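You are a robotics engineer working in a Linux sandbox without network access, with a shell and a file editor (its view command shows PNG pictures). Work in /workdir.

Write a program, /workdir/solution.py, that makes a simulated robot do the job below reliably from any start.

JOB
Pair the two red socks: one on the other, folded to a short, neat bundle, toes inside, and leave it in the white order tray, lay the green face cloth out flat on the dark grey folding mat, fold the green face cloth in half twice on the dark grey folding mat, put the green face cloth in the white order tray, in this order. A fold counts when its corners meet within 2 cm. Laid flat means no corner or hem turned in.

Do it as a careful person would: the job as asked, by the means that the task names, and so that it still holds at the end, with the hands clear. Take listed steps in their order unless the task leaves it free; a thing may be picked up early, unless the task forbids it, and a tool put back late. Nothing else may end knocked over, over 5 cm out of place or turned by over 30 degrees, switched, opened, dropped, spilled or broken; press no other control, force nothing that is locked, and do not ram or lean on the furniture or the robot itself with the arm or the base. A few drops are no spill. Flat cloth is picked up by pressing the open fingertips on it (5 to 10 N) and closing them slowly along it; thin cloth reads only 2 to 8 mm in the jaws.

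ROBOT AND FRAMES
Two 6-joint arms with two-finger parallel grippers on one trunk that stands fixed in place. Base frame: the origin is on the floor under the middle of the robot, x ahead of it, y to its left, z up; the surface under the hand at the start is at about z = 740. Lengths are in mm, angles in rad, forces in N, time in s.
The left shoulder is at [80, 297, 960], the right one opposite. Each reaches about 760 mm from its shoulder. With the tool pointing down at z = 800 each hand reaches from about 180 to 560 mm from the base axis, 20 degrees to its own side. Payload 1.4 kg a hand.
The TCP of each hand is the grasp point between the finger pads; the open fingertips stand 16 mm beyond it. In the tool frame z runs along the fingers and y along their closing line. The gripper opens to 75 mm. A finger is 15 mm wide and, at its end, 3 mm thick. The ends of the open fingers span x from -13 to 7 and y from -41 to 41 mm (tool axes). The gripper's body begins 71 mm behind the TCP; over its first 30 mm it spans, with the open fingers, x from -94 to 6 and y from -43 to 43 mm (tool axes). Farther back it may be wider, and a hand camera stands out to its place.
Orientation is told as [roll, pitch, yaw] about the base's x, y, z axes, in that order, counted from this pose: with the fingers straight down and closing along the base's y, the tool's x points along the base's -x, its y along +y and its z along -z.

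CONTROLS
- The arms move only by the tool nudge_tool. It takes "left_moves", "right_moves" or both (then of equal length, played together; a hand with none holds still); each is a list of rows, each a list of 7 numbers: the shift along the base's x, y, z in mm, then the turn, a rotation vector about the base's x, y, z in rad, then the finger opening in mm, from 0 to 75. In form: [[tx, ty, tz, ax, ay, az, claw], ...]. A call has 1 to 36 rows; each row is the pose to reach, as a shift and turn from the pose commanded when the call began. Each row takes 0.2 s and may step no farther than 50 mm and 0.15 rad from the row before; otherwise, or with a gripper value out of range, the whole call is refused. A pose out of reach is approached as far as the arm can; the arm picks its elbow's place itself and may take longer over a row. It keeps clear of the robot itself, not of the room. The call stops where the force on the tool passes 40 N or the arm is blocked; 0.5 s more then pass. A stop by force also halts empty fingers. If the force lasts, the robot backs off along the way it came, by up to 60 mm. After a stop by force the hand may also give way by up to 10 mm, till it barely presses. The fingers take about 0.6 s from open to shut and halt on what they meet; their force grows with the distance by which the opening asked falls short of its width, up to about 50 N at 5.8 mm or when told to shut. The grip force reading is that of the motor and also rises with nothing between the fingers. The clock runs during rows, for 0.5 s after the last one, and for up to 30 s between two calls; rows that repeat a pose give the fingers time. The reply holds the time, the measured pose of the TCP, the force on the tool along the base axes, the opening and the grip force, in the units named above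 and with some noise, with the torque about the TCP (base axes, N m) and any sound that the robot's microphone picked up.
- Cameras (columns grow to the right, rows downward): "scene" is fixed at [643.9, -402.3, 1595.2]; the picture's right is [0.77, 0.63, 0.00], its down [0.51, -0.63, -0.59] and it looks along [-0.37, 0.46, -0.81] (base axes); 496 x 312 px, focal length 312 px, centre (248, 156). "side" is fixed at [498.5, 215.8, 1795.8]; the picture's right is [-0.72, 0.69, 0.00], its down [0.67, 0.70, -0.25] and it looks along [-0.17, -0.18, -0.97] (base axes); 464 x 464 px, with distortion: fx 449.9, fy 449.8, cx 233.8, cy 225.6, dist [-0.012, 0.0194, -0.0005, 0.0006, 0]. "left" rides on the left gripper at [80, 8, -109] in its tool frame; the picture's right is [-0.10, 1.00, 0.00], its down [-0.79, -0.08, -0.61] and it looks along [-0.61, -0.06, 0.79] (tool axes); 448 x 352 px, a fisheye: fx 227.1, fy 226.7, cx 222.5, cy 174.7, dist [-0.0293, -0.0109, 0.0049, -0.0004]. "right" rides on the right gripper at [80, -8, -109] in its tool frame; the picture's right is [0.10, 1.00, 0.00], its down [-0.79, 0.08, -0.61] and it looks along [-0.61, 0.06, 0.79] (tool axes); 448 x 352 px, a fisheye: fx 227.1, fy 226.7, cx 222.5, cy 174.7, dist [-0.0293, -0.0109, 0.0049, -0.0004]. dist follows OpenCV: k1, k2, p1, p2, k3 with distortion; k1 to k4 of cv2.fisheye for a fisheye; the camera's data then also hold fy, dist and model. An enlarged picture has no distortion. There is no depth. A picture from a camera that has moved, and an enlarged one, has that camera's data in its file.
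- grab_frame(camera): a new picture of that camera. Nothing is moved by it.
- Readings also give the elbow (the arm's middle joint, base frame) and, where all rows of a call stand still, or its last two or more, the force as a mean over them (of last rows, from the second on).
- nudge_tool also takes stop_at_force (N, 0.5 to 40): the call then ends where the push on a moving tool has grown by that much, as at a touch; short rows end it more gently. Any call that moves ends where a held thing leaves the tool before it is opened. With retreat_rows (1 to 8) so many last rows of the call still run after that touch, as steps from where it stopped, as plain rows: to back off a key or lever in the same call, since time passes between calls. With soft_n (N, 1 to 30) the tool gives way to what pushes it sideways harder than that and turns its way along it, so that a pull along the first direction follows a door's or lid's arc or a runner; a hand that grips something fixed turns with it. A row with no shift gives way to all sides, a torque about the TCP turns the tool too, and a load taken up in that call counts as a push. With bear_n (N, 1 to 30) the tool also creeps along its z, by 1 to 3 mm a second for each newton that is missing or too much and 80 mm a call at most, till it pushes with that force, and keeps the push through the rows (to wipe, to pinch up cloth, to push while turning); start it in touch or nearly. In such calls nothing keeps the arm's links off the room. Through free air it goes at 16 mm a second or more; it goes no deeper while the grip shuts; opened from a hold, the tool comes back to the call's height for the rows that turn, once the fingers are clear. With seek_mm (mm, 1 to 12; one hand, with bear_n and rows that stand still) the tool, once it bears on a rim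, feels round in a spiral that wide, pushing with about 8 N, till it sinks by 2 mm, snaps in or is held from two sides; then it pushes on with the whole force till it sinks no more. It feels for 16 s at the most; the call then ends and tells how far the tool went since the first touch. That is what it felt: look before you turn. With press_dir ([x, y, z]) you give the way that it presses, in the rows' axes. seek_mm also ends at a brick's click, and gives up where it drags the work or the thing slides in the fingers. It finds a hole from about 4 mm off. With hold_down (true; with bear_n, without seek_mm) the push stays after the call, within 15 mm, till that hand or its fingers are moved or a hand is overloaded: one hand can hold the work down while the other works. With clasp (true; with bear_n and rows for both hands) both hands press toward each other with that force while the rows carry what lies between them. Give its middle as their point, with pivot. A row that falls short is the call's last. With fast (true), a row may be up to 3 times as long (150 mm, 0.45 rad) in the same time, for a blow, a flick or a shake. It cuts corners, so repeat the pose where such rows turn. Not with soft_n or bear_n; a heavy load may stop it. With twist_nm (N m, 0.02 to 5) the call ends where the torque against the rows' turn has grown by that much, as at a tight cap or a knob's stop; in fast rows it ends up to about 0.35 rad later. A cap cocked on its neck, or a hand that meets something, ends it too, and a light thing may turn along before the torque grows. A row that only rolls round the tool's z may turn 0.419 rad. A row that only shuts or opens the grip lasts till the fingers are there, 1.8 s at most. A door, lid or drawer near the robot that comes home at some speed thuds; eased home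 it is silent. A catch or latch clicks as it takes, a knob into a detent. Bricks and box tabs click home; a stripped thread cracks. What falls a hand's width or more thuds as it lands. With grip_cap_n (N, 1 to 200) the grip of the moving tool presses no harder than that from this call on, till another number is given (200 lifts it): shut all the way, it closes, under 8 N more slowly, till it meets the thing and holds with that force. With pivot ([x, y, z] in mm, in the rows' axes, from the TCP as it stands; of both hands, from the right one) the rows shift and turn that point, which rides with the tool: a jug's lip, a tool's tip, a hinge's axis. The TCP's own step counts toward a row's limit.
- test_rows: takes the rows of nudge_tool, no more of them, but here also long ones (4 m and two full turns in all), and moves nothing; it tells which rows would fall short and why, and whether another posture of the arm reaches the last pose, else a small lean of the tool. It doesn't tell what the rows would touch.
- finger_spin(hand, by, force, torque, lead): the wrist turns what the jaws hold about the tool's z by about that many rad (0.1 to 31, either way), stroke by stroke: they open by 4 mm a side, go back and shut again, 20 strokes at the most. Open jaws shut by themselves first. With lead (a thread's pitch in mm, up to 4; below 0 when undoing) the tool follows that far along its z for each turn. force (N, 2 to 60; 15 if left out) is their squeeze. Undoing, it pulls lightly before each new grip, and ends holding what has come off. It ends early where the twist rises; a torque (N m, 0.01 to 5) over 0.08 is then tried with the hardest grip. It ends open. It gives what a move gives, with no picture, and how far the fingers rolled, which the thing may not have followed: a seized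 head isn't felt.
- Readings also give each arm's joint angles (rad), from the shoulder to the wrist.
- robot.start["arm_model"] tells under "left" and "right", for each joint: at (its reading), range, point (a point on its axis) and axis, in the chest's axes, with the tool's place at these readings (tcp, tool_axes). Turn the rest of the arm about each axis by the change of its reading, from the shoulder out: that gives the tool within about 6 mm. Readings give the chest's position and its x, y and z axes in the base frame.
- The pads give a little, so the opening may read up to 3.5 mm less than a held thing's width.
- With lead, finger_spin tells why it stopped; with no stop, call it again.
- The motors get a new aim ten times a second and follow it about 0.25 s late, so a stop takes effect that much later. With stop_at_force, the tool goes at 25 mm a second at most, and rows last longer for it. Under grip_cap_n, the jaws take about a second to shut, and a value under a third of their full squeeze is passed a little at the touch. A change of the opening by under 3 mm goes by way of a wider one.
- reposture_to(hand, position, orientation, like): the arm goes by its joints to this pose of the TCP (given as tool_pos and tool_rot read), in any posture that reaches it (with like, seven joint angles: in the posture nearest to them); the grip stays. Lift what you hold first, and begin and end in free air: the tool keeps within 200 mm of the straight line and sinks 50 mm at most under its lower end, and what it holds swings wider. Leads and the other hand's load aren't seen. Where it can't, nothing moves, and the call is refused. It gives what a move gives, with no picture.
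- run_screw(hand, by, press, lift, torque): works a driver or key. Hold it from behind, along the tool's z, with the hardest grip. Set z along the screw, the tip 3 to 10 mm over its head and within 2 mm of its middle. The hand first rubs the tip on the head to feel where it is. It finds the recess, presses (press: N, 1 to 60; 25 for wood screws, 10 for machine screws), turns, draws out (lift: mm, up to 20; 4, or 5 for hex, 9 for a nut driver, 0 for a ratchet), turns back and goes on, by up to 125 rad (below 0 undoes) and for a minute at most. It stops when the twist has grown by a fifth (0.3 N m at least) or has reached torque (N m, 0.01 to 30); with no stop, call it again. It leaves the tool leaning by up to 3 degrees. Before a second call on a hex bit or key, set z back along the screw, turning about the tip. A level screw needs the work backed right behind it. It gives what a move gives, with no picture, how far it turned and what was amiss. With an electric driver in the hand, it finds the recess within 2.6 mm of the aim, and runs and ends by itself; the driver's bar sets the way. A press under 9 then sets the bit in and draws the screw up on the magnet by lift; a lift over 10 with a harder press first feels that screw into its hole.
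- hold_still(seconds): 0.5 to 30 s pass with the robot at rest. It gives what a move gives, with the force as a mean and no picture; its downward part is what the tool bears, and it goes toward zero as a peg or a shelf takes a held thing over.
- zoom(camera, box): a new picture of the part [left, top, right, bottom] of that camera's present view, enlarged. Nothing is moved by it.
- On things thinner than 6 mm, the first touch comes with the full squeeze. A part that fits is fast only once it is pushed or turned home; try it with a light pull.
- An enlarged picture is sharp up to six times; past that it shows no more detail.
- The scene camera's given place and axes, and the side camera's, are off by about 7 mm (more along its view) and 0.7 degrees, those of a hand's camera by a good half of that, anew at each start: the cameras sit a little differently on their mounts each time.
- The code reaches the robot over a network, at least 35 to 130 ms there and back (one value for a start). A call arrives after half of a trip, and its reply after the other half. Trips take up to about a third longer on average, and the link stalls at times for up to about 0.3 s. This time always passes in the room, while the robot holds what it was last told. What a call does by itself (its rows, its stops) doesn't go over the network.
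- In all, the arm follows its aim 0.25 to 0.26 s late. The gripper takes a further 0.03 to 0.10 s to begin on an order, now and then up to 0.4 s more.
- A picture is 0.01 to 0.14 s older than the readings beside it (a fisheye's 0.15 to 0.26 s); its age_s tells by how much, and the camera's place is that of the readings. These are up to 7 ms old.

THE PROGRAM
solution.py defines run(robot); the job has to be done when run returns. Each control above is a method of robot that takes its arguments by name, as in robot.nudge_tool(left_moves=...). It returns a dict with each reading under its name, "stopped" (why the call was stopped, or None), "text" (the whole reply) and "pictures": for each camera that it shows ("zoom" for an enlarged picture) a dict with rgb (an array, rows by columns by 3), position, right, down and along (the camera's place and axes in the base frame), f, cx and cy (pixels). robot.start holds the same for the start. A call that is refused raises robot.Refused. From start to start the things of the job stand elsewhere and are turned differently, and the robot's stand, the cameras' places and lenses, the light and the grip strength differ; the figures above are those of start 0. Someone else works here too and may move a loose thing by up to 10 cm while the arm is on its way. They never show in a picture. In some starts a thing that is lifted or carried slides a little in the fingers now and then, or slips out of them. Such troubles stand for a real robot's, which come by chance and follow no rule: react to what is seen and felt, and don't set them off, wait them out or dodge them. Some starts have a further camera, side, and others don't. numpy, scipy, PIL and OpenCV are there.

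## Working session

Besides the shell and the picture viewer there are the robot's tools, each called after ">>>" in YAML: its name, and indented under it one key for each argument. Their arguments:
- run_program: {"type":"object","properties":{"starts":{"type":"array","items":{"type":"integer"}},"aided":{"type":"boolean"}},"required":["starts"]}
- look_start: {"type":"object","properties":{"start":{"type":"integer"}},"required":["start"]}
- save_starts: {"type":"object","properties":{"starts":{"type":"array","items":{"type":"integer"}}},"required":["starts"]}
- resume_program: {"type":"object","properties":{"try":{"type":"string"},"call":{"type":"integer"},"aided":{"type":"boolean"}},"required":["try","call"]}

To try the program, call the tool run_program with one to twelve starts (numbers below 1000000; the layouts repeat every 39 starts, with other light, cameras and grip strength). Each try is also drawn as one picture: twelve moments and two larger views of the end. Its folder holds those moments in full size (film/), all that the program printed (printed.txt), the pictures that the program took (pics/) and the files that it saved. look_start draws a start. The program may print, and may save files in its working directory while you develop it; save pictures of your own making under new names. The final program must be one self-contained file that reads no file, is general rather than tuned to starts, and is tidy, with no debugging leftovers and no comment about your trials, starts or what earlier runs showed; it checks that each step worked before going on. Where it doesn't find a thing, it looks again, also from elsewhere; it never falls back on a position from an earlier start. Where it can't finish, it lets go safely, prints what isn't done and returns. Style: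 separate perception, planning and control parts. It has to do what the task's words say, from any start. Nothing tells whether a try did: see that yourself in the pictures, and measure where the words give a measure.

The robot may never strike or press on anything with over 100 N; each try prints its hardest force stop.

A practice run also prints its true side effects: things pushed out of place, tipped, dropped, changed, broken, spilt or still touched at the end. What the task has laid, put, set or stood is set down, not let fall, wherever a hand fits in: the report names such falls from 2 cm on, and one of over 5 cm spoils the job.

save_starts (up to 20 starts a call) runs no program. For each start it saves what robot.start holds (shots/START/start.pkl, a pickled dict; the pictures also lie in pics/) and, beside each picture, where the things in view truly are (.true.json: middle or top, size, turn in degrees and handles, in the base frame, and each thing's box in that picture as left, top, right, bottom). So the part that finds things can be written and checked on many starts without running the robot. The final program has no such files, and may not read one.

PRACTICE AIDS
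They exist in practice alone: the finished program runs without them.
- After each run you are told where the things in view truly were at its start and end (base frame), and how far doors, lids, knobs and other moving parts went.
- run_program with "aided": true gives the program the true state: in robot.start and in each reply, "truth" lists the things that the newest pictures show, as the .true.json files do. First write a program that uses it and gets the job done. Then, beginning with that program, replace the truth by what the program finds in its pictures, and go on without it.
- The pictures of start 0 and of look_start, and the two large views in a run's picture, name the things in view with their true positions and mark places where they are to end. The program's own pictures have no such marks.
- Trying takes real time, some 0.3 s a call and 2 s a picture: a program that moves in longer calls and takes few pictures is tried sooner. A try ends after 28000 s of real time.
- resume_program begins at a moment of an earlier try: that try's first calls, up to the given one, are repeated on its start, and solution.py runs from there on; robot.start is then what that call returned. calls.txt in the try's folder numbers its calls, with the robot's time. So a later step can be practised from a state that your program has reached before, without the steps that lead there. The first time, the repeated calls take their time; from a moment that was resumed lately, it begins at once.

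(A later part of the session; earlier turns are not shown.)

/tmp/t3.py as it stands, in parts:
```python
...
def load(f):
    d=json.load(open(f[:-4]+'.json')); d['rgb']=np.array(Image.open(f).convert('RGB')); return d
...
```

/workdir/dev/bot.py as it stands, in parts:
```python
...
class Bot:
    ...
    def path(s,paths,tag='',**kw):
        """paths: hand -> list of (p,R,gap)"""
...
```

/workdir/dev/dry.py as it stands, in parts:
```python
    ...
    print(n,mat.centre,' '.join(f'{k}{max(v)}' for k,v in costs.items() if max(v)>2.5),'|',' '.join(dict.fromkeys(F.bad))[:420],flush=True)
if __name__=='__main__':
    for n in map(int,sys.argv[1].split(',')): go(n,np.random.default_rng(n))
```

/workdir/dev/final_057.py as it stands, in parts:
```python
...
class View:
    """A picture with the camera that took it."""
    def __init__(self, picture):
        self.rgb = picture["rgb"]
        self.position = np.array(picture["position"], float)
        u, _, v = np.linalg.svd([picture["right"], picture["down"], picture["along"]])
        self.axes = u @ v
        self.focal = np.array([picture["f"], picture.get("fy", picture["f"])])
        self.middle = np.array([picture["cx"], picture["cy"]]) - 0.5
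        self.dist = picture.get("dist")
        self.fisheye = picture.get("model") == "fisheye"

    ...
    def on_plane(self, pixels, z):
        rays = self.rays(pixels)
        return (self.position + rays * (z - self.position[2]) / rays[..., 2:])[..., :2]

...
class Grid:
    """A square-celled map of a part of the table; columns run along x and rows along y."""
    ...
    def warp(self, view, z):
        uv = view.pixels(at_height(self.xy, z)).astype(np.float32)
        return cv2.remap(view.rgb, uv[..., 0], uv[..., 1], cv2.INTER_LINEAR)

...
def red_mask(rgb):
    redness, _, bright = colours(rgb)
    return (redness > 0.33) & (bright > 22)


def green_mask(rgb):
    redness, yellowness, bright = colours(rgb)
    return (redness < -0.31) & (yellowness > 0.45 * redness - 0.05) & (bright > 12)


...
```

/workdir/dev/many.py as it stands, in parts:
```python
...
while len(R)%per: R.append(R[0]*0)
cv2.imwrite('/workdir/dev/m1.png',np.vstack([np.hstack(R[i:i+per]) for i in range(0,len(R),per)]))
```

>>> run_program:
  starts: [2001,2004,2007,2010,2013,2016,2019,2022,2025,2028,2031,2034]

```text
start 2001: the program ran to its end; ended at 367 s after 237 calls; force stops 0; side effects: none; picture: runs/057_start2001/film.png
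truly, at the start (base frame, mm): white order tray top [500.0, 415.0, 744.0], turned 90.0 degrees; red sock middle [437.0, 130.0, 746.0]; red sock middle [587.0, 110.0, 746.0]; green face cloth middle [494.0, -138.0, 759.0]; dark grey folding mat top [500.0, 130.0, 742.0], turned 90.0 degrees; white order tray middle [500.0, 415.0, 760.0], turned -90.0 degrees; brown folding box lid flap middle [480.0, -357.0, 741.0], turned to 0.0 degrees (shut 90.0, open 0.0)
truly, at the end (base frame, mm): white order tray top [500.0, 415.0, 744.0], turned 90.0 degrees; red sock middle [584.0, 423.0, 757.0]; red sock middle [586.0, 420.0, 757.0]; green face cloth middle [432.0, 415.0, 757.0]; dark grey folding mat top [500.0, 130.0, 742.0], turned 90.0 degrees; brown folding box left back ear middle [367.0, -549.0, 741.0], turned to 0.0 degrees (shut 90.0, open 0.0); brown folding box left lid wing middle [378.0, -447.0, 741.0], turned to 0.0 degrees (shut 90.0, open 0.0); brown folding box left side middle [367.0, -652.0, 741.0], turned to -0.0 degrees (shut 90.0, open 0.0); brown folding box lid middle [480.0, -450.0, 741.0], turned to 0.0 degrees (shut 90.0, open 0.0); brown folding box back wall middle [480.0, -548.0, 741.0], turned to -0.0 degrees (shut 90.0, open 0.0); white order tray middle [500.0, 415.0, 760.0], turned -90.0 degrees; brown folding box lid flap middle [480.0, -357.0, 741.0], turned to 0.0 degrees (shut 90.0, open 0.0); brown folding box middle [480.0, -652.0, 741.0], turned 0.0 degrees; brown folding box left front ear middle [367.0, -754.0, 741.0], turned to -0.0 degrees (shut 90.0, open 0.0); brown folding box right lid wing middle [582.0, -447.0, 741.0], turned to 0.0 degrees (shut 90.0, open 0.0); brown folding box right back ear middle [593.0, -549.0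, 741.0], turned to 0.0 degrees (shut 90.0, open 0.0)
truly, parts that move: brown folding box lid flap turns from 90 (shut) to 0 (open) degrees: 0 at the start, 0 to 0 on the way, 0 at the end; brown folding box left back ear turns from 90 (shut) to 0 (open) degrees: 0 at the start, 0 to 0 on the way, 0 at the end; brown folding box left lid wing turns from 90 (shut) to 0 (open) degrees: 0 at the start, 0 to 0 on the way, 0 at the end; brown folding box left side turns from 90 (shut) to 0 (open) degrees: -0 at the start, -0 to -0 on the way, -0 at the end; brown folding box lid turns from 90 (shut) to 0 (open) degrees: 0 at the start, 0 to 0 on the way, 0 at the end; brown folding box back wall turns from 90 (shut) to 0 (open) degrees: -0 at the start, -0 to -0 on the way, -0 at the end; brown folding box left front ear turns from 90 (shut) to 0 (open) degrees: -0 at the start, -0 to -0 on the way, -0 at the end; brown folding box right lid wing turns from 90 (shut) to 0 (open) degrees: 0 at the start, 0 to 0 on the way, 0 at the end
Done: the socks and the face cloth are folded and in the tray.

start 2004: the program ran to its end; ended at 1088 s after 645 calls; force stops 0; side effects: face cloth is still touched; picture: runs/057_start2004/film.png
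truly, at the start (base frame, mm): white order tray top [491.0, 373.0, 744.0], turned -82.0 degrees; red sock middle [337.0, 80.0, 746.0]; red sock middle [487.0, 60.0, 746.0]; green face cloth middle [454.0, -206.0, 760.0]; dark grey folding mat top [400.0, 80.0, 742.0], turned 90.0 degrees; white order tray middle [491.0, 373.0, 760.0], turned 98.0 degrees; brown folding box lid flap middle [380.0, -407.0, 741.0], turned to 0.0 degrees (shut 90.0, open 0.0)
truly, at the end (base frame, mm): white order tray top [491.0, 373.0, 744.0], turned -82.0 degrees; red sock middle [584.0, 409.0, 757.0]; red sock middle [588.0, 407.0, 758.0]; green face cloth middle [288.0, -436.0, 784.0]; dark grey folding mat top [400.0, 80.0, 742.0], turned 90.0 degrees; brown folding box left lid wing middle [278.0, -497.0, 741.0], turned to 0.0 degrees (shut 90.0, open 0.0); brown folding box left back ear middle [267.0, -599.0, 741.0], turned to 0.0 degrees (shut 90.0, open 0.0); brown folding box lid middle [380.0, -500.0, 741.0], turned to -0.0 degrees (shut 90.0, open 0.0); brown folding box lid flap middle [380.0, -407.0, 741.0], turned to 0.0 degrees (shut 90.0, open 0.0); brown folding box back wall middle [380.0, -598.0, 741.0], turned to -0.0 degrees (shut 90.0, open 0.0); brown folding box left side middle [267.0, -702.0, 741.0], turned to -0.0 degrees (shut 90.0, open 0.0); brown folding box right lid wing middle [482.0, -497.0, 741.0], turned to 0.0 degrees (shut 90.0, open 0.0); brown folding box middle [380.0, -702.0, 741.0], turned 0.0 degrees; brown folding box right back ear middle [493.0, -599.0, 741.0], turned to 0.0 degrees (shut 90.0, open 0.0); white order tray middle [491.0, 373.0, 760.0], turned 98.0 degrees; brown folding box left front ear middle [267.0, -804.0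, 741.0], turned to -0.0 degrees (shut 90.0, open 0.0)
truly, parts that move: brown folding box lid flap turns from 90 (shut) to 0 (open) degrees: 0 at the start, 0 to 0 on the way, 0 at the end; brown folding box left lid wing turns from 90 (shut) to 0 (open) degrees: 0 at the start, 0 to 0 on the way, 0 at the end; brown folding box left back ear turns from 90 (shut) to 0 (open) degrees: 0 at the start, 0 to 0 on the way, 0 at the end; brown folding box lid turns from 90 (shut) to 0 (open) degrees: 0 at the start, 0 to 0 on the way, -0 at the end; brown folding box back wall turns from 90 (shut) to 0 (open) degrees: -0 at the start, -0 to -0 on the way, -0 at the end; brown folding box left side turns from 90 (shut) to 0 (open) degrees: -0 at the start, -0 to -0 on the way, -0 at the end; brown folding box right lid wing turns from 90 (shut) to 0 (open) degrees: 0 at the start, 0 to 0 on the way, 0 at the end; brown folding box right back ear turns from 90 (shut) to 0 (open) degrees: 0 at the start, 0 to 0 on the way, 0 at the end
Stopped: the time is up. Not done: lay the face cloth out flat; fold the face cloth in half twice; put the face cloth in the tray.

start 2007: the program ran to its end; ended at 458 s after 293 calls; force stops 0; side effects: none; picture: runs/057_start2007/film.png
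truly, at the start (base frame, mm): white order tray top [500.0, 315.0, 744.0], turned 90.0 degrees; red sock middle [437.0, 30.0, 746.0]; red sock middle [587.0, 10.0, 746.0]; green face cloth middle [494.0, -242.0, 759.0]; dark grey folding mat top [500.0, 30.0, 742.0], turned 90.0 degrees; brown folding box lid flap middle [480.0, -457.0, 741.0], turned to 0.0 degrees (shut 90.0, open 0.0); white order tray middle [500.0, 315.0, 760.0], turned -90.0 degrees
truly, at the end (base frame, mm): white order tray top [500.0, 315.0, 744.0], turned 90.0 degrees; red sock middle [604.0, 334.0, 758.0]; red sock middle [603.0, 333.0, 757.0]; green face cloth middle [424.0, 314.0, 757.0]; dark grey folding mat top [500.0, 30.0, 742.0], turned 90.0 degrees; brown folding box left lid wing middle [378.0, -547.0, 741.0], turned to 0.0 degrees (shut 90.0, open 0.0); brown folding box left back ear middle [367.0, -649.0, 741.0], turned to 0.0 degrees (shut 90.0, open 0.0); brown folding box lid flap middle [480.0, -457.0, 741.0], turned to 0.0 degrees (shut 90.0, open 0.0); brown folding box lid middle [480.0, -550.0, 741.0], turned to 0.0 degrees (shut 90.0, open 0.0); brown folding box back wall middle [480.0, -648.0, 741.0], turned to -0.0 degrees (shut 90.0, open 0.0); brown folding box left side middle [367.0, -752.0, 741.0], turned to -0.0 degrees (shut 90.0, open 0.0); white order tray middle [500.0, 315.0, 760.0], turned -90.0 degrees; brown folding box right lid wing middle [582.0, -547.0, 741.0], turned to 0.0 degrees (shut 90.0, open 0.0); brown folding box middle [480.0, -752.0, 741.0], turned 0.0 degrees; blue t-shirt middle [554.0, 720.0, 742.0]; brown folding box right back ear middle [593.0, -649.0, 741.0], turned to 0.0 degrees (shut 90.0, open 0.0)
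truly, parts that move: brown folding box lid flap turns from 90 (shut) to 0 (open) degrees: 0 at the start, 0 to 0 on the way, 0 at the end; brown folding box left lid wing turns from 90 (shut) to 0 (open) degrees: 0 at the start, 0 to 0 on the way, 0 at the end; brown folding box left back ear turns from 90 (shut) to 0 (open) degrees: 0 at the start, 0 to 0 on the way, 0 at the end; brown folding box lid turns from 90 (shut) to 0 (open) degrees: 0 at the start, 0 to 0 on the way, 0 at the end; brown folding box back wall turns from 90 (shut) to 0 (open) degrees: -0 at the start, -0 to -0 on the way, -0 at the end; brown folding box left side turns from 90 (shut) to 0 (open) degrees: -0 at the start, -0 to -0 on the way, -0 at the end; brown folding box right lid wing turns from 90 (shut) to 0 (open) degrees: 0 at the start, 0 to 0 on the way, 0 at the end; brown folding box right back ear turns from 90 (shut) to 0 (open) degrees: 0 at the start, 0 to 0 on the way, 0 at the end
Done: the socks and the face cloth are folded and in the tray.

start 2010: the program ran to its end; ended at 415 s after 264 calls; force stops 0; side effects: none; picture: runs/057_start2010/film.png
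truly, at the start (base frame, mm): white order tray top [498.0, 227.0, 744.0], turned -89.0 degrees; red sock middle [287.0, -70.0, 746.0]; red sock middle [437.0, -90.0, 746.0]; green face cloth middle [309.0, -353.0, 760.0]; dark grey folding mat top [350.0, -70.0, 742.0], turned 90.0 degrees; white order tray middle [498.0, 227.0, 760.0], turned 91.0 degrees; brown folding box lid flap middle [330.0, -557.0, 741.0], turned to 0.0 degrees (shut 90.0, open 0.0)
truly, at the end (base frame, mm): white order tray top [498.0, 227.0, 744.0], turned -89.0 degrees; red sock middle [588.0, 260.0, 756.0]; red sock middle [595.0, 257.0, 758.0]; green face cloth middle [427.0, 224.0, 757.0]; dark grey folding mat top [350.0, -70.0, 742.0], turned 90.0 degrees; brown folding box lid flap middle [330.0, -557.0, 741.0], turned to 0.0 degrees (shut 90.0, open 0.0); brown folding box left lid wing middle [228.0, -647.0, 741.0], turned to 0.0 degrees (shut 90.0, open 0.0); brown folding box lid middle [330.0, -650.0, 741.0], turned to 0.0 degrees (shut 90.0, open 0.0); blue t-shirt middle [404.0, 620.0, 742.0]; brown folding box right lid wing middle [432.0, -647.0, 741.0], turned to 0.0 degrees (shut 90.0, open 0.0); brown folding box left back ear middle [217.0, -749.0, 741.0], turned to 0.0 degrees (shut 90.0, open 0.0); brown folding box back wall middle [330.0, -748.0, 741.0], turned to -0.0 degrees (shut 90.0, open 0.0); brown folding box right back ear middle [443.0, -749.0, 741.0], turned to 0.0 degrees (shut 90.0, open 0.0); brown folding box left side middle [217.0, -852.0, 741.0], turned to -0.0 degrees (shut 90.0, open 0.0); white order tray middle [498.0, 227.0, 760.0], turned 91.0 degrees; brown folding box middle [330.0, -852.0, 741.0], turned 0.0 degrees
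truly, parts that move: brown folding box lid flap turns from 90 (shut) to 0 (open) degrees: 0 at the start, 0 to 0 on the way, 0 at the end; brown folding box left lid wing turns from 90 (shut) to 0 (open) degrees: 0 at the start, 0 to 0 on the way, 0 at the end; brown folding box lid turns from 90 (shut) to 0 (open) degrees: 0 at the start, 0 to 0 on the way, 0 at the end; brown folding box right lid wing turns from 90 (shut) to 0 (open) degrees: 0 at the start, 0 to 0 on the way, 0 at the end; brown folding box left back ear turns from 90 (shut) to 0 (open) degrees: 0 at the start, 0 to 0 on the way, 0 at the end; brown folding box back wall turns from 90 (shut) to 0 (open) degrees: -0 at the start, -0 to -0 on the way, -0 at the end; brown folding box right back ear turns from 90 (shut) to 0 (open) degrees: 0 at the start, 0 to 0 on the way, 0 at the end; brown folding box left side turns from 90 (shut) to 0 (open) degrees: -0 at the start, -0 to -0 on the way, -0 at the end
Done: the socks and the face cloth are folded and in the tray.

start 2013: the program ran to its end; ended at 708 s after 418 calls; force stops 0; side effects: order tray was pushed out of place; picture: runs/057_start2013/film.png
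truly, at the start (base frame, mm): white order tray top [414.0, 241.0, 745.0], turned 86.0 degrees; red sock middle [337.0, -20.0, 746.0]; red sock middle [487.0, -40.0, 746.0]; green face cloth middle [440.0, -298.0, 758.0]; dark grey folding mat top [400.0, -20.0, 742.0], turned 90.0 degrees; white order tray middle [414.0, 241.0, 761.0], turned -94.0 degrees; brown folding box lid flap middle [380.0, -507.0, 741.0], turned to 0.0 degrees (shut 90.0, open 0.0)
truly, at the end (base frame, mm): white order tray top [364.0, 333.0, 744.0], turned 91.0 degrees; red sock middle [347.0, -61.0, 759.0]; red sock middle [353.0, -55.0, 760.0]; green face cloth middle [441.0, -295.0, 757.0]; dark grey folding mat top [400.0, -20.0, 742.0], turned 90.0 degrees; brown folding box left lid wing middle [278.0, -597.0, 741.0], turned to 0.0 degrees (shut 90.0, open 0.0); brown folding box lid flap middle [380.0, -507.0, 741.0], turned to 0.0 degrees (shut 90.0, open 0.0); brown folding box lid middle [380.0, -600.0, 741.0], turned to 0.0 degrees (shut 90.0, open 0.0); white order tray middle [364.0, 333.0, 760.0], turned -89.0 degrees; brown folding box left back ear middle [267.0, -699.0, 741.0], turned to 0.0 degrees (shut 90.0, open 0.0); brown folding box back wall middle [380.0, -698.0, 741.0], turned to -0.0 degrees (shut 90.0, open 0.0); brown folding box right lid wing middle [482.0, -597.0, 741.0], turned to 0.0 degrees (shut 90.0, open 0.0); blue t-shirt middle [454.0, 670.0, 742.0]; brown folding box right back ear middle [493.0, -699.0, 741.0], turned to 0.0 degrees (shut 90.0, open 0.0); brown folding box left side middle [267.0, -802.0, 741.0], turned to -0.0 degrees (shut 90.0, open 0.0); brown folding box middle [380.0, -802.0, 741.0], turned 0.0 degrees
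truly, parts that move: brown folding box lid flap turns from 90 (shut) to 0 (open) degrees: 0 at the start, 0 to 0 on the way, 0 at the end; brown folding box left lid wing turns from 90 (shut) to 0 (open) degrees: 0 at the start, 0 to 0 on the way, 0 at the end; brown folding box lid turns from 90 (shut) to 0 (open) degrees: 0 at the start, 0 to 0 on the way, 0 at the end; brown folding box left back ear turns from 90 (shut) to 0 (open) degrees: 0 at the start, 0 to 0 on the way, 0 at the end; brown folding box back wall turns from 90 (shut) to 0 (open) degrees: -0 at the start, -0 to -0 on the way, -0 at the end; brown folding box right lid wing turns from 90 (shut) to 0 (open) degrees: 0 at the start, 0 to 0 on the way, 0 at the end; brown folding box left side turns from 90 (shut) to 0 (open) degrees: -0 at the start, -0 to -0 on the way, -0 at the end; brown folding box right back ear turns from 90 (shut) to 0 (open) degrees: 0 at the start, 0 to 0 on the way, 0 at the end
Stopped: the time is up. Not done: pair the socks, fold them and leave them in the tray; lay the face cloth out flat; fold the face cloth in half twice; put the face cloth in the tray.

start 2016: the program ran to its end; ended at 480 s after 315 calls; force stops 0; side effects: none; picture: runs/057_start2016/film.png
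truly, at the start (base frame, mm): white order tray top [450.0, 365.0, 744.0], turned 90.0 degrees; red sock middle [387.0, 80.0, 746.0]; red sock middle [575.0, 64.0, 746.0]; green face cloth middle [426.0, -214.0, 757.0]; dark grey folding mat top [450.0, 80.0, 742.0], turned 90.0 degrees; white order tray middle [450.0, 365.0, 760.0], turned -90.0 degrees
truly, at the end (base frame, mm): white order tray top [450.0, 365.0, 744.0], turned 90.0 degrees; red sock middle [533.0, 368.0, 758.0]; red sock middle [535.0, 367.0, 757.0]; green face cloth middle [382.0, 362.0, 757.0]; dark grey folding mat top [450.0, 80.0, 742.0], turned 90.0 degrees; brown folding box left lid wing middle [328.0, -497.0, 741.0], turned to 0.0 degrees (shut 90.0, open 0.0); brown folding box left back ear middle [317.0, -599.0, 741.0], turned to 0.0 degrees (shut 90.0, open 0.0); brown folding box lid middle [430.0, -500.0, 741.0], turned to 0.0 degrees (shut 90.0, open 0.0); brown folding box lid flap middle [430.0, -407.0, 741.0], turned to 0.0 degrees (shut 90.0, open 0.0); brown folding box back wall middle [430.0, -598.0, 741.0], turned to -0.0 degrees (shut 90.0, open 0.0); brown folding box left side middle [317.0, -702.0, 741.0], turned to -0.0 degrees (shut 90.0, open 0.0); white order tray middle [450.0, 365.0, 760.0], turned -90.0 degrees; brown folding box middle [430.0, -702.0, 741.0], turned 0.0 degrees; brown folding box right lid wing middle [532.0, -497.0, 741.0], turned to 0.0 degrees (shut 90.0, open 0.0); brown folding box right back ear middle [543.0, -599.0, 741.0], turned to 0.0 degrees (shut 90.0, open 0.0); brown folding box left front ear middle [317.0, -804.0, 741.0], turned to -0.0 degrees (shut 90.0, open 0.0)
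truly, parts that move: brown folding box left lid wing turns from 90 (shut) to 0 (open) degrees: 0 at the start, 0 to 0 on the way, 0 at the end; brown folding box left back ear turns from 90 (shut) to 0 (open) degrees: 0 at the start, 0 to 0 on the way, 0 at the end; brown folding box lid turns from 90 (shut) to 0 (open) degrees: 0 at the start, 0 to 0 on the way, 0 at the end; brown folding box lid flap turns from 90 (shut) to 0 (open) degrees: 0 at the start, 0 to 0 on the way, 0 at the end; brown folding box back wall turns from 90 (shut) to 0 (open) degrees: -0 at the start, -0 to -0 on the way, -0 at the end; brown folding box left side turns from 90 (shut) to 0 (open) degrees: -0 at the start, -0 to -0 on the way, -0 at the end; brown folding box right lid wing turns from 90 (shut) to 0 (open) degrees: 0 at the start, 0 to 0 on the way, 0 at the end; brown folding box right back ear turns from 90 (shut) to 0 (open) degrees: 0 at the start, 0 to 0 on the way, 0 at the end
Done: the socks and the face cloth are folded and in the tray.

start 2019: the program ran to its end; ended at 694 s after 452 calls; force stops 0; side effects: none; picture: runs/057_start2019/film.png
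truly, at the start (base frame, mm): white order tray top [400.0, 265.0, 744.0], turned 90.0 degrees; red sock middle [337.0, -20.0, 746.0]; red sock middle [523.0, -26.0, 746.0]; green face cloth middle [388.0, -292.0, 759.0]; dark grey folding mat top [400.0, -20.0, 742.0], turned 90.0 degrees; white order tray middle [400.0, 265.0, 760.0], turned -90.0 degrees; brown folding box lid flap middle [380.0, -507.0, 741.0], turned to 0.0 degrees (shut 90.0, open 0.0)
truly, at the end (base frame, mm): white order tray top [400.0, 265.0, 744.0], turned 90.0 degrees; red sock middle [473.0, 265.0, 757.0]; red sock middle [466.0, 260.0, 759.0]; green face cloth middle [323.0, 258.0, 758.0]; dark grey folding mat top [400.0, -20.0, 742.0], turned 90.0 degrees; brown folding box left lid wing middle [278.0, -597.0, 741.0], turned to 0.0 degrees (shut 90.0, open 0.0); brown folding box lid flap middle [380.0, -507.0, 741.0], turned to 0.0 degrees (shut 90.0, open 0.0); brown folding box lid middle [380.0, -600.0, 741.0], turned to 0.0 degrees (shut 90.0, open 0.0); brown folding box left back ear middle [267.0, -699.0, 741.0], turned to 0.0 degrees (shut 90.0, open 0.0); brown folding box back wall middle [380.0, -698.0, 741.0], turned to -0.0 degrees (shut 90.0, open 0.0); brown folding box right lid wing middle [482.0, -597.0, 741.0], turned to 0.0 degrees (shut 90.0, open 0.0); blue t-shirt middle [454.0, 670.0, 742.0]; white order tray middle [400.0, 265.0, 760.0], turned -90.0 degrees; brown folding box left side middle [267.0, -802.0, 741.0], turned to -0.0 degrees (shut 90.0, open 0.0); brown folding box right back ear middle [493.0, -699.0, 741.0], turned to 0.0 degrees (shut 90.0, open 0.0); brown folding box middle [380.0, -802.0, 741.0], turned 0.0 degrees
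truly, parts that move: brown folding box lid flap turns from 90 (shut) to 0 (open) degrees: 0 at the start, 0 to 0 on the way, 0 at the end; brown folding box left lid wing turns from 90 (shut) to 0 (open) degrees: 0 at the start, 0 to 0 on the way, 0 at the end; brown folding box lid turns from 90 (shut) to 0 (open) degrees: 0 at the start, 0 to 0 on the way, 0 at the end; brown folding box left back ear turns from 90 (shut) to 0 (open) degrees: 0 at the start, 0 to 0 on the way, 0 at the end; brown folding box back wall turns from 90 (shut) to 0 (open) degrees: -0 at the start, -0 to -0 on the way, -0 at the end; brown folding box right lid wing turns from 90 (shut) to 0 (open) degrees: 0 at the start, 0 to 0 on the way, 0 at the end; brown folding box left side turns from 90 (shut) to 0 (open) degrees: -0 at the start, -0 to -0 on the way, -0 at the end; brown folding box right back ear turns from 90 (shut) to 0 (open) degrees: 0 at the start, 0 to 0 on the way, 0 at the end
Done: the socks and the face cloth are folded and in the tray.

start 2022: the program ran to its end; ended at 442 s after 280 calls; force stops 0; side effects: none; picture: runs/057_start2022/film.png
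truly, at the start (base frame, mm): white order tray top [400.0, 365.0, 744.0], turned 90.0 degrees; red sock middle [337.0, 80.0, 746.0]; red sock middle [487.0, 60.0, 746.0]; green face cloth middle [440.0, -203.0, 759.0]; dark grey folding mat top [400.0, 80.0, 742.0], turned 90.0 degrees; white order tray middle [400.0, 365.0, 760.0], turned -90.0 degrees; brown folding box lid flap middle [380.0, -407.0, 741.0], turned to 0.0 degrees (shut 90.0, open 0.0); brown folding box left lid wing middle [278.0, -497.0, 741.0], turned to 0.0 degrees (shut 90.0, open 0.0)
truly, at the end (base frame, mm): white order tray top [400.0, 365.0, 744.0], turned 90.0 degrees; red sock middle [467.0, 368.0, 758.0]; red sock middle [471.0, 371.0, 760.0]; green face cloth middle [324.0, 358.0, 757.0]; dark grey folding mat top [400.0, 80.0, 742.0], turned 90.0 degrees; brown folding box left lid wing middle [278.0, -497.0, 741.0], turned to 0.0 degrees (shut 90.0, open 0.0); brown folding box left back ear middle [267.0, -599.0, 741.0], turned to 0.0 degrees (shut 90.0, open 0.0); brown folding box lid middle [380.0, -500.0, 741.0], turned to 0.0 degrees (shut 90.0, open 0.0); brown folding box lid flap middle [380.0, -407.0, 741.0], turned to 0.0 degrees (shut 90.0, open 0.0); brown folding box back wall middle [380.0, -598.0, 741.0], turned to -0.0 degrees (shut 90.0, open 0.0); white order tray middle [400.0, 365.0, 760.0], turned -90.0 degrees; brown folding box left side middle [267.0, -702.0, 741.0], turned to -0.0 degrees (shut 90.0, open 0.0); brown folding box right lid wing middle [482.0, -497.0, 741.0], turned to 0.0 degrees (shut 90.0, open 0.0); brown folding box middle [380.0, -702.0, 741.0], turned 0.0 degrees; brown folding box right back ear middle [493.0, -599.0, 741.0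], turned to 0.0 degrees (shut 90.0, open 0.0); brown folding box left front ear middle [267.0, -804.0, 741.0], turned to -0.0 degrees (shut 90.0, open 0.0)
truly, parts that move: brown folding box lid flap turns from 90 (shut) to 0 (open) degrees: 0 at the start, 0 to 0 on the way, 0 at the end; brown folding box left lid wing turns from 90 (shut) to 0 (open) degrees: 0 at the start, 0 to 0 on the way, 0 at the end; brown folding box left back ear turns from 90 (shut) to 0 (open) degrees: 0 at the start, 0 to 0 on the way, 0 at the end; brown folding box lid turns from 90 (shut) to 0 (open) degrees: 0 at the start, 0 to 0 on the way, 0 at the end; brown folding box back wall turns from 90 (shut) to 0 (open) degrees: -0 at the start, -0 to -0 on the way, -0 at the end; brown folding box left side turns from 90 (shut) to 0 (open) degrees: -0 at the start, -0 to -0 on the way, -0 at the end; brown folding box right lid wing turns from 90 (shut) to 0 (open) degrees: 0 at the start, 0 to 0 on the way, 0 at the end; brown folding box right back ear turns from 90 (shut) to 0 (open) degrees: 0 at the start, 0 to 0 on the way, 0 at the end
Done: the socks and the face cloth are folded and in the tray.

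start 2025: the program ran to its end; ended at 476 s after 289 calls; force stops 0; side effects: none; picture: runs/057_start2025/film.png
truly, at the start (base frame, mm): white order tray top [500.0, 215.0, 744.0], turned 90.0 degrees; red sock middle [437.0, -70.0, 746.0]; red sock middle [587.0, -90.0, 746.0]; green face cloth middle [524.0, -359.0, 760.0]; dark grey folding mat top [500.0, -70.0, 742.0], turned 90.0 degrees; white order tray middle [500.0, 215.0, 760.0], turned -90.0 degrees; brown folding box lid flap middle [480.0, -557.0, 741.0], turned to 0.0 degrees (shut 90.0, open 0.0)
truly, at the end (base frame, mm): white order tray top [500.0, 215.0, 744.0], turned 90.0 degrees; red sock middle [595.0, 235.0, 759.0]; red sock middle [589.0, 241.0, 759.0]; green face cloth middle [424.0, 213.0, 758.0]; dark grey folding mat top [500.0, -70.0, 742.0], turned 90.0 degrees; brown folding box left lid wing middle [378.0, -647.0, 741.0], turned to 0.0 degrees (shut 90.0, open 0.0); brown folding box lid flap middle [480.0, -557.0, 741.0], turned to 0.0 degrees (shut 90.0, open 0.0); brown folding box lid middle [480.0, -650.0, 741.0], turned to 0.0 degrees (shut 90.0, open 0.0); brown folding box left back ear middle [367.0, -749.0, 741.0], turned to 0.0 degrees (shut 90.0, open 0.0); brown folding box back wall middle [480.0, -748.0, 741.0], turned to -0.0 degrees (shut 90.0, open 0.0); blue t-shirt middle [554.0, 620.0, 742.0]; brown folding box right lid wing middle [582.0, -647.0, 741.0], turned to 0.0 degrees (shut 90.0, open 0.0); brown folding box left side middle [367.0, -852.0, 741.0], turned to -0.0 degrees (shut 90.0, open 0.0); white order tray middle [500.0, 215.0, 760.0], turned -90.0 degrees
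truly, parts that move: brown folding box lid flap turns from 90 (shut) to 0 (open) degrees: 0 at the start, 0 to 0 on the way, 0 at the end; brown folding box left lid wing turns from 90 (shut) to 0 (open) degrees: 0 at the start, 0 to 0 on the way, 0 at the end; brown folding box lid turns from 90 (shut) to 0 (open) degrees: 0 at the start, 0 to 0 on the way, 0 at the end; brown folding box left back ear turns from 90 (shut) to 0 (open) degrees: 0 at the start, 0 to 0 on the way, 0 at the end; brown folding box back wall turns from 90 (shut) to 0 (open) degrees: -0 at the start, -0 to -0 on the way, -0 at the end; brown folding box right lid wing turns from 90 (shut) to 0 (open) degrees: 0 at the start, 0 to 0 on the way, 0 at the end; brown folding box left side turns from 90 (shut) to 0 (open) degrees: -0 at the start, -0 to -0 on the way, -0 at the end
Done: the socks and the face cloth are folded and in the tray.

start 2028: the program ran to its end; ended at 455 s after 300 calls; force stops 0; side effects: none; picture: runs/057_start2028/film.png
truly, at the start (base frame, mm): white order tray top [390.0, 399.0, 745.0], turned 97.0 degrees; red sock middle [287.0, 130.0, 746.0]; red sock middle [437.0, 110.0, 746.0]; green face cloth middle [373.0, -164.0, 760.0]; dark grey folding mat top [350.0, 130.0, 742.0], turned 90.0 degrees; white order tray middle [390.0, 399.0, 761.0], turned -83.0 degrees; brown folding box lid flap middle [330.0, -357.0, 741.0], turned to 0.0 degrees (shut 90.0, open 0.0); brown folding box left lid wing middle [228.0, -447.0, 741.0], turned to 0.0 degrees (shut 90.0, open 0.0)
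truly, at the end (base frame, mm): white order tray top [390.0, 399.0, 745.0], turned 97.0 degrees; red sock middle [472.0, 419.0, 757.0]; red sock middle [469.0, 421.0, 758.0]; green face cloth middle [320.0, 387.0, 758.0]; dark grey folding mat top [350.0, 130.0, 742.0], turned 90.0 degrees; brown folding box left lid wing middle [228.0, -447.0, 741.0], turned to 0.0 degrees (shut 90.0, open 0.0); brown folding box left back ear middle [217.0, -549.0, 741.0], turned to 0.0 degrees (shut 90.0, open 0.0); brown folding box lid middle [330.0, -450.0, 741.0], turned to 0.0 degrees (shut 90.0, open 0.0); brown folding box back wall middle [330.0, -548.0, 741.0], turned to -0.0 degrees (shut 90.0, open 0.0); white order tray middle [390.0, 399.0, 761.0], turned -83.0 degrees; brown folding box lid flap middle [330.0, -357.0, 741.0], turned to 0.0 degrees (shut 90.0, open 0.0); brown folding box left side middle [217.0, -652.0, 741.0], turned to -0.0 degrees (shut 90.0, open 0.0); brown folding box middle [330.0, -652.0, 741.0], turned 0.0 degrees; brown folding box right lid wing middle [432.0, -447.0, 741.0], turned to 0.0 degrees (shut 90.0, open 0.0); brown folding box right back ear middle [443.0, -549.0, 741.0], turned to 0.0 degrees (shut 90.0, open 0.0); brown folding box right side middle [443.0, -652.0, 741.0], turned to -0.0 degrees (shut 90.0, open 0.0)
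truly, parts that move: brown folding box lid flap turns from 90 (shut) to 0 (open) degrees: 0 at the start, 0 to 0 on the way, 0 at the end; brown folding box left lid wing turns from 90 (shut) to 0 (open) degrees: 0 at the start, 0 to 0 on the way, 0 at the end; brown folding box left back ear turns from 90 (shut) to 0 (open) degrees: 0 at the start, 0 to 0 on the way, 0 at the end; brown folding box back wall turns from 90 (shut) to 0 (open) degrees: -0 at the start, -0 to -0 on the way, -0 at the end; brown folding box lid turns from 90 (shut) to 0 (open) degrees: 0 at the start, 0 to 0 on the way, 0 at the end; brown folding box right lid wing turns from 90 (shut) to 0 (open) degrees: 0 at the start, 0 to 0 on the way, 0 at the end; brown folding box right back ear turns from 90 (shut) to 0 (open) degrees: 0 at the start, 0 to 0 on the way, 0 at the end; brown folding box right side turns from 90 (shut) to 0 (open) degrees: -0 at the start, -0 to -0 on the way, -0 at the end
Done: the socks and the face cloth are folded and in the tray.

start 2031: the program ran to its end; ended at 414 s after 261 calls; force stops 0; side effects: none; picture: runs/057_start2031/film.png
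truly, at the start (base frame, mm): white order tray top [431.0, 366.0, 744.0], turned -89.0 degrees; red sock middle [287.0, 80.0, 746.0]; red sock middle [437.0, 60.0, 746.0]; green face cloth middle [378.0, -203.0, 760.0]; dark grey folding mat top [350.0, 80.0, 742.0], turned 90.0 degrees; white order tray middle [431.0, 366.0, 760.0], turned 91.0 degrees; brown folding box lid flap middle [330.0, -407.0, 741.0], turned to 0.0 degrees (shut 90.0, open 0.0); brown folding box lid middle [330.0, -500.0, 741.0], turned to 0.0 degrees (shut 90.0, open 0.0); brown folding box left lid wing middle [228.0, -497.0, 741.0], turned to 0.0 degrees (shut 90.0, open 0.0)
truly, at the end (base frame, mm): white order tray top [431.0, 366.0, 744.0], turned -89.0 degrees; red sock middle [507.0, 372.0, 757.0]; red sock middle [515.0, 373.0, 757.0]; green face cloth middle [354.0, 365.0, 757.0]; dark grey folding mat top [350.0, 80.0, 742.0], turned 90.0 degrees; brown folding box left lid wing middle [228.0, -497.0, 741.0], turned to 0.0 degrees (shut 90.0, open 0.0); brown folding box lid middle [330.0, -500.0, 741.0], turned to 0.0 degrees (shut 90.0, open 0.0); brown folding box lid flap middle [330.0, -407.0, 741.0], turned to 0.0 degrees (shut 90.0, open 0.0); brown folding box left back ear middle [217.0, -599.0, 741.0], turned to 0.0 degrees (shut 90.0, open 0.0); brown folding box back wall middle [330.0, -598.0, 741.0], turned to -0.0 degrees (shut 90.0, open 0.0); brown folding box right lid wing middle [432.0, -497.0, 741.0], turned to 0.0 degrees (shut 90.0, open 0.0); brown folding box right back ear middle [443.0, -599.0, 741.0], turned to 0.0 degrees (shut 90.0, open 0.0); white order tray middle [431.0, 366.0, 760.0], turned 91.0 degrees; brown folding box left side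 middle [217.0, -702.0, 741.0], turned to -0.0 degrees (shut 90.0, open 0.0); brown folding box middle [330.0, -702.0, 741.0], turned 0.0 degrees; brown folding box right side middle [443.0, -702.0, 741.0], turned to -0.0 degrees (shut 90.0, open 0.0)
truly, parts that move: brown folding box lid flap turns from 90 (shut) to 0 (open) degrees: 0 at the start, 0 to 0 on the way, 0 at the end; brown folding box lid turns from 90 (shut) to 0 (open) degrees: 0 at the start, 0 to 0 on the way, 0 at the end; brown folding box left lid wing turns from 90 (shut) to 0 (open) degrees: 0 at the start, 0 to 0 on the way, 0 at the end; brown folding box left back ear turns from 90 (shut) to 0 (open) degrees: 0 at the start, 0 to 0 on the way, 0 at the end; brown folding box back wall turns from 90 (shut) to 0 (open) degrees: -0 at the start, -0 to -0 on the way, -0 at the end; brown folding box right lid wing turns from 90 (shut) to 0 (open) degrees: 0 at the start, 0 to 0 on the way, 0 at the end; brown folding box right back ear turns from 90 (shut) to 0 (open) degrees: 0 at the start, 0 to 0 on the way, 0 at the end; brown folding box left side turns from 90 (shut) to 0 (open) degrees: -0 at the start, -0 to -0 on the way, -0 at the end
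Done: the socks and the face cloth are folded and in the tray.

start 2034: the program ran to its end; ended at 940 s after 613 calls; force stops 0; side effects: none; picture: runs/057_start2034/film.png
truly, at the start (base frame, mm): white order tray top [450.0, 365.0, 744.0], turned 90.0 degrees; red sock middle [387.0, 80.0, 746.0]; red sock middle [576.0, 54.0, 746.0]; green face cloth middle [474.0, -202.0, 758.0]; dark grey folding mat top [450.0, 80.0, 742.0], turned 90.0 degrees; white order tray middle [450.0, 365.0, 760.0], turned -90.0 degrees; brown folding box lid flap middle [430.0, -407.0, 741.0], turned to 0.0 degrees (shut 90.0, open 0.0)
truly, at the end (base frame, mm): white order tray top [450.0, 365.0, 744.0], turned 90.0 degrees; red sock middle [533.0, 368.0, 758.0]; red sock middle [537.0, 367.0, 757.0]; green face cloth middle [378.0, 362.0, 757.0]; dark grey folding mat top [450.0, 80.0, 742.0], turned 90.0 degrees; brown folding box left lid wing middle [328.0, -497.0, 741.0], turned to 0.0 degrees (shut 90.0, open 0.0); brown folding box left back ear middle [317.0, -599.0, 741.0], turned to 0.0 degrees (shut 90.0, open 0.0); brown folding box lid middle [430.0, -500.0, 741.0], turned to 0.0 degrees (shut 90.0, open 0.0); brown folding box lid flap middle [430.0, -407.0, 741.0], turned to 0.0 degrees (shut 90.0, open 0.0); brown folding box back wall middle [430.0, -598.0, 741.0], turned to -0.0 degrees (shut 90.0, open 0.0); brown folding box left side middle [317.0, -702.0, 741.0], turned to -0.0 degrees (shut 90.0, open 0.0); white order tray middle [450.0, 365.0, 760.0], turned -90.0 degrees; brown folding box middle [430.0, -702.0, 741.0], turned 0.0 degrees; brown folding box right lid wing middle [532.0, -497.0, 741.0], turned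 to 0.0 degrees (shut 90.0, open 0.0); brown folding box right back ear middle [543.0, -599.0, 741.0], turned to 0.0 degrees (shut 90.0, open 0.0); brown folding box left front ear middle [317.0, -804.0, 741.0], turned to -0.0 degrees (shut 90.0, open 0.0)
truly, parts that move: brown folding box lid flap turns from 90 (shut) to 0 (open) degrees: 0 at the start, 0 to 0 on the way, 0 at the end; brown folding box left lid wing turns from 90 (shut) to 0 (open) degrees: 0 at the start, 0 to 0 on the way, 0 at the end; brown folding box left back ear turns from 90 (shut) to 0 (open) degrees: 0 at the start, 0 to 0 on the way, 0 at the end; brown folding box lid turns from 90 (shut) to 0 (open) degrees: 0 at the start, 0 to 0 on the way, 0 at the end; brown folding box back wall turns from 90 (shut) to 0 (open) degrees: -0 at the start, -0 to -0 on the way, -0 at the end; brown folding box left side turns from 90 (shut) to 0 (open) degrees: -0 at the start, -0 to -0 on the way, -0 at the end; brown folding box right lid wing turns from 90 (shut) to 0 (open) degrees: 0 at the start, 0 to 0 on the way, 0 at the end; brown folding box right back ear turns from 90 (shut) to 0 (open) degrees: 0 at the start, 0 to 0 on the way, 0 at the end
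Done: the socks and the face cloth are folded and in the tray.
```

```bash
cd /workdir; cat > /tmp/j.py <<'EOF'
import sys,glob,json,os,re
sys.path.insert(0,'/workdir/dev')
import importlib.util as u
s=u.spec_from_file_location('s','/workdir/dev/final_057.py'); m=u.module_from_spec(s); s.loader.exec_module(m)
import numpy as np, cv2
def handzooms(n):
    out=[]
    for f in sorted(glob.glob(f'/workdir/runs/057_start{n}/pics/*zoom*.png'),key=lambda f:int(os.path.basename(f).split('_')[0])):
        j=json.load(open(f[:-4]+'.json'))
        if j['position'][2]<1450: out.append((int(os.path.basename(f).split('_')[0]),f,j))
    return out
def view(f,j):
    j=dict(j); j['rgb']=cv2.imread(f)[...,::-1].copy(); return m.View(j)
def top(f,j,mask,half,cell,z):
    v=view(f,j); k=mask(v.rgb); ys,xs=np.nonzero(k)
    c=np.median(v.on_plane(np.c_[xs,ys][::20],z),0)
    g=m.Grid(c-half,c+half,cell); t=g.warp(v,z)
    return np.ascontiguousarray(t.transpose(1,0,2)[::-1,::-1])
def label(t,s):
    t=t.copy(); cv2.putText(t,s,(4,16),0,0.55,(255,255,0),1); return t
def scale(t,cell):
    cv2.line(t,(8,t.shape[0]-10),(8+int(20/cell),t.shape[0]-10),(255,0,255),3); return t
def gain(t,mask):
    k=mask(t); g=170/max(np.percentile(t[k].max(1),90),1) if k.any() else 1
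    return np.clip(t*g,0,255).astype(np.uint8)
def sheet(ims,per,name):
    ims=ims+[np.zeros_like(ims[0])]*(-len(ims)%per)
    cv2.imwrite(name,np.vstack([np.hstack(ims[i:i+per]) for i in range(0,len(ims),per)])[...,::-1])
OK=[2001,2007,2010,2016,2019,2022,2025,2028,2031,2034]
if __name__=='__main__':
    A,B=[],[]
    for n in OK:
        Z=handzooms(n)
        isg=[m.green_mask(cv2.imread(f)[...,::-1].copy()).sum()>m.red_mask(cv2.imread(f)[...,::-1].copy()).sum() for _,f,_ in Z]
        G=[z for z,g in zip(Z,isg) if g]; R=[z for z,g in zip(Z,isg) if not g]
        print(n,[z[0] for z in R],[z[0] for z in G])
        A.append(scale(label(gain(top(*G[-1][1:],m.green_mask,100,0.4,752),m.green_mask),f'{n} #{G[-1][0]} tray'),0.4))
        for z,half in ((R[-1],90),(G[-4],165),(G[-3],165),(G[-2],100)):
            mk=m.red_mask if z is R[-1] else m.green_mask
            t=gain(top(*z[1:],mk,half,half/125,748),mk)[:250,:250]
            B.append(scale(label(t,f'{n} #{z[0]}'),half/125))
    sheet(A,4,'/workdir/dev/j1.png'); sheet(B,8,'/workdir/dev/j2.png')
EOF
python /tmp/j.py
```

```text
2001 [51, 78, 104, 131] [190, 217, 243, 269]
2007 [51, 77, 104, 131] [191, 222, 253, 280, 304, 329]
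2010 [4, 52, 78, 103, 130] [190, 220, 247, 272, 296]
2016 [53, 79, 106, 133] [191, 218, 275, 302, 327, 351]
2019 [53, 81, 107, 134] [193, 224, 251, 276, 300, 391, 421, 447, 471, 495]
2022 [76, 101, 128, 155] [204, 235, 263, 289, 314]
2025 [51, 80, 105, 135] [191, 218, 248, 275, 300, 324]
2028 [53, 79, 105, 132] [162, 194, 225, 255, 282, 307, 334]
2031 [3, 4, 25, 49, 53, 75, 79, 101, 105, 128, 132, 296] [140, 159, 162, 190, 193, 214, 217, 241, 244, 265, 269, 290, 293]
2034 [4, 53, 79, 104, 131] [162, 193, 220, 246, 423, 450, 479, 505, 585, 611, 636, 661]Traceback (most recent call last):
  File "/tmp/j.py", line 42, in <module>
    sheet(A,4,'/workdir/dev/j1.png'); sheet(B,8,'/workdir/dev/j2.png')
    ~~~~~^^^^^^^^^^^^^^^^^^^^^^^^^^^
  File "/tmp/j.py", line 28, in sheet
    cv2.imwrite(name,np.vstack([np.hstack(ims[i:i+per]) for i in range(0,len(ims),per)])[...,::-1])
                     ~~~~~~~~~^^^^^^^^^^^^^^^^^^^^^^^^^^^^^^^^^^^^^^^^^^^^^^^^^^^^^^^^^^
    return _nx.concatenate(arrs, 0, dtype=dtype, casting=casting)
           ~~~~~~~~~~~~~~~^^^^^^^^^^^^^^^^^^^^^^^^^^^^^^^^^^^^^^^
ValueError: all the input array dimensions except for the concatenation axis must match exactly, but along dimension 1, the array at index 0 has size 2001 and the array at index 2 has size 2000
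```

View /workdir/dev/j1.png

```text
The path /workdir/dev/j1.png does not exist. Please provide a valid path.
```

View /workdir/dev/j2.png

```text
The path /workdir/dev/j2.png does not exist. Please provide a valid path.
```

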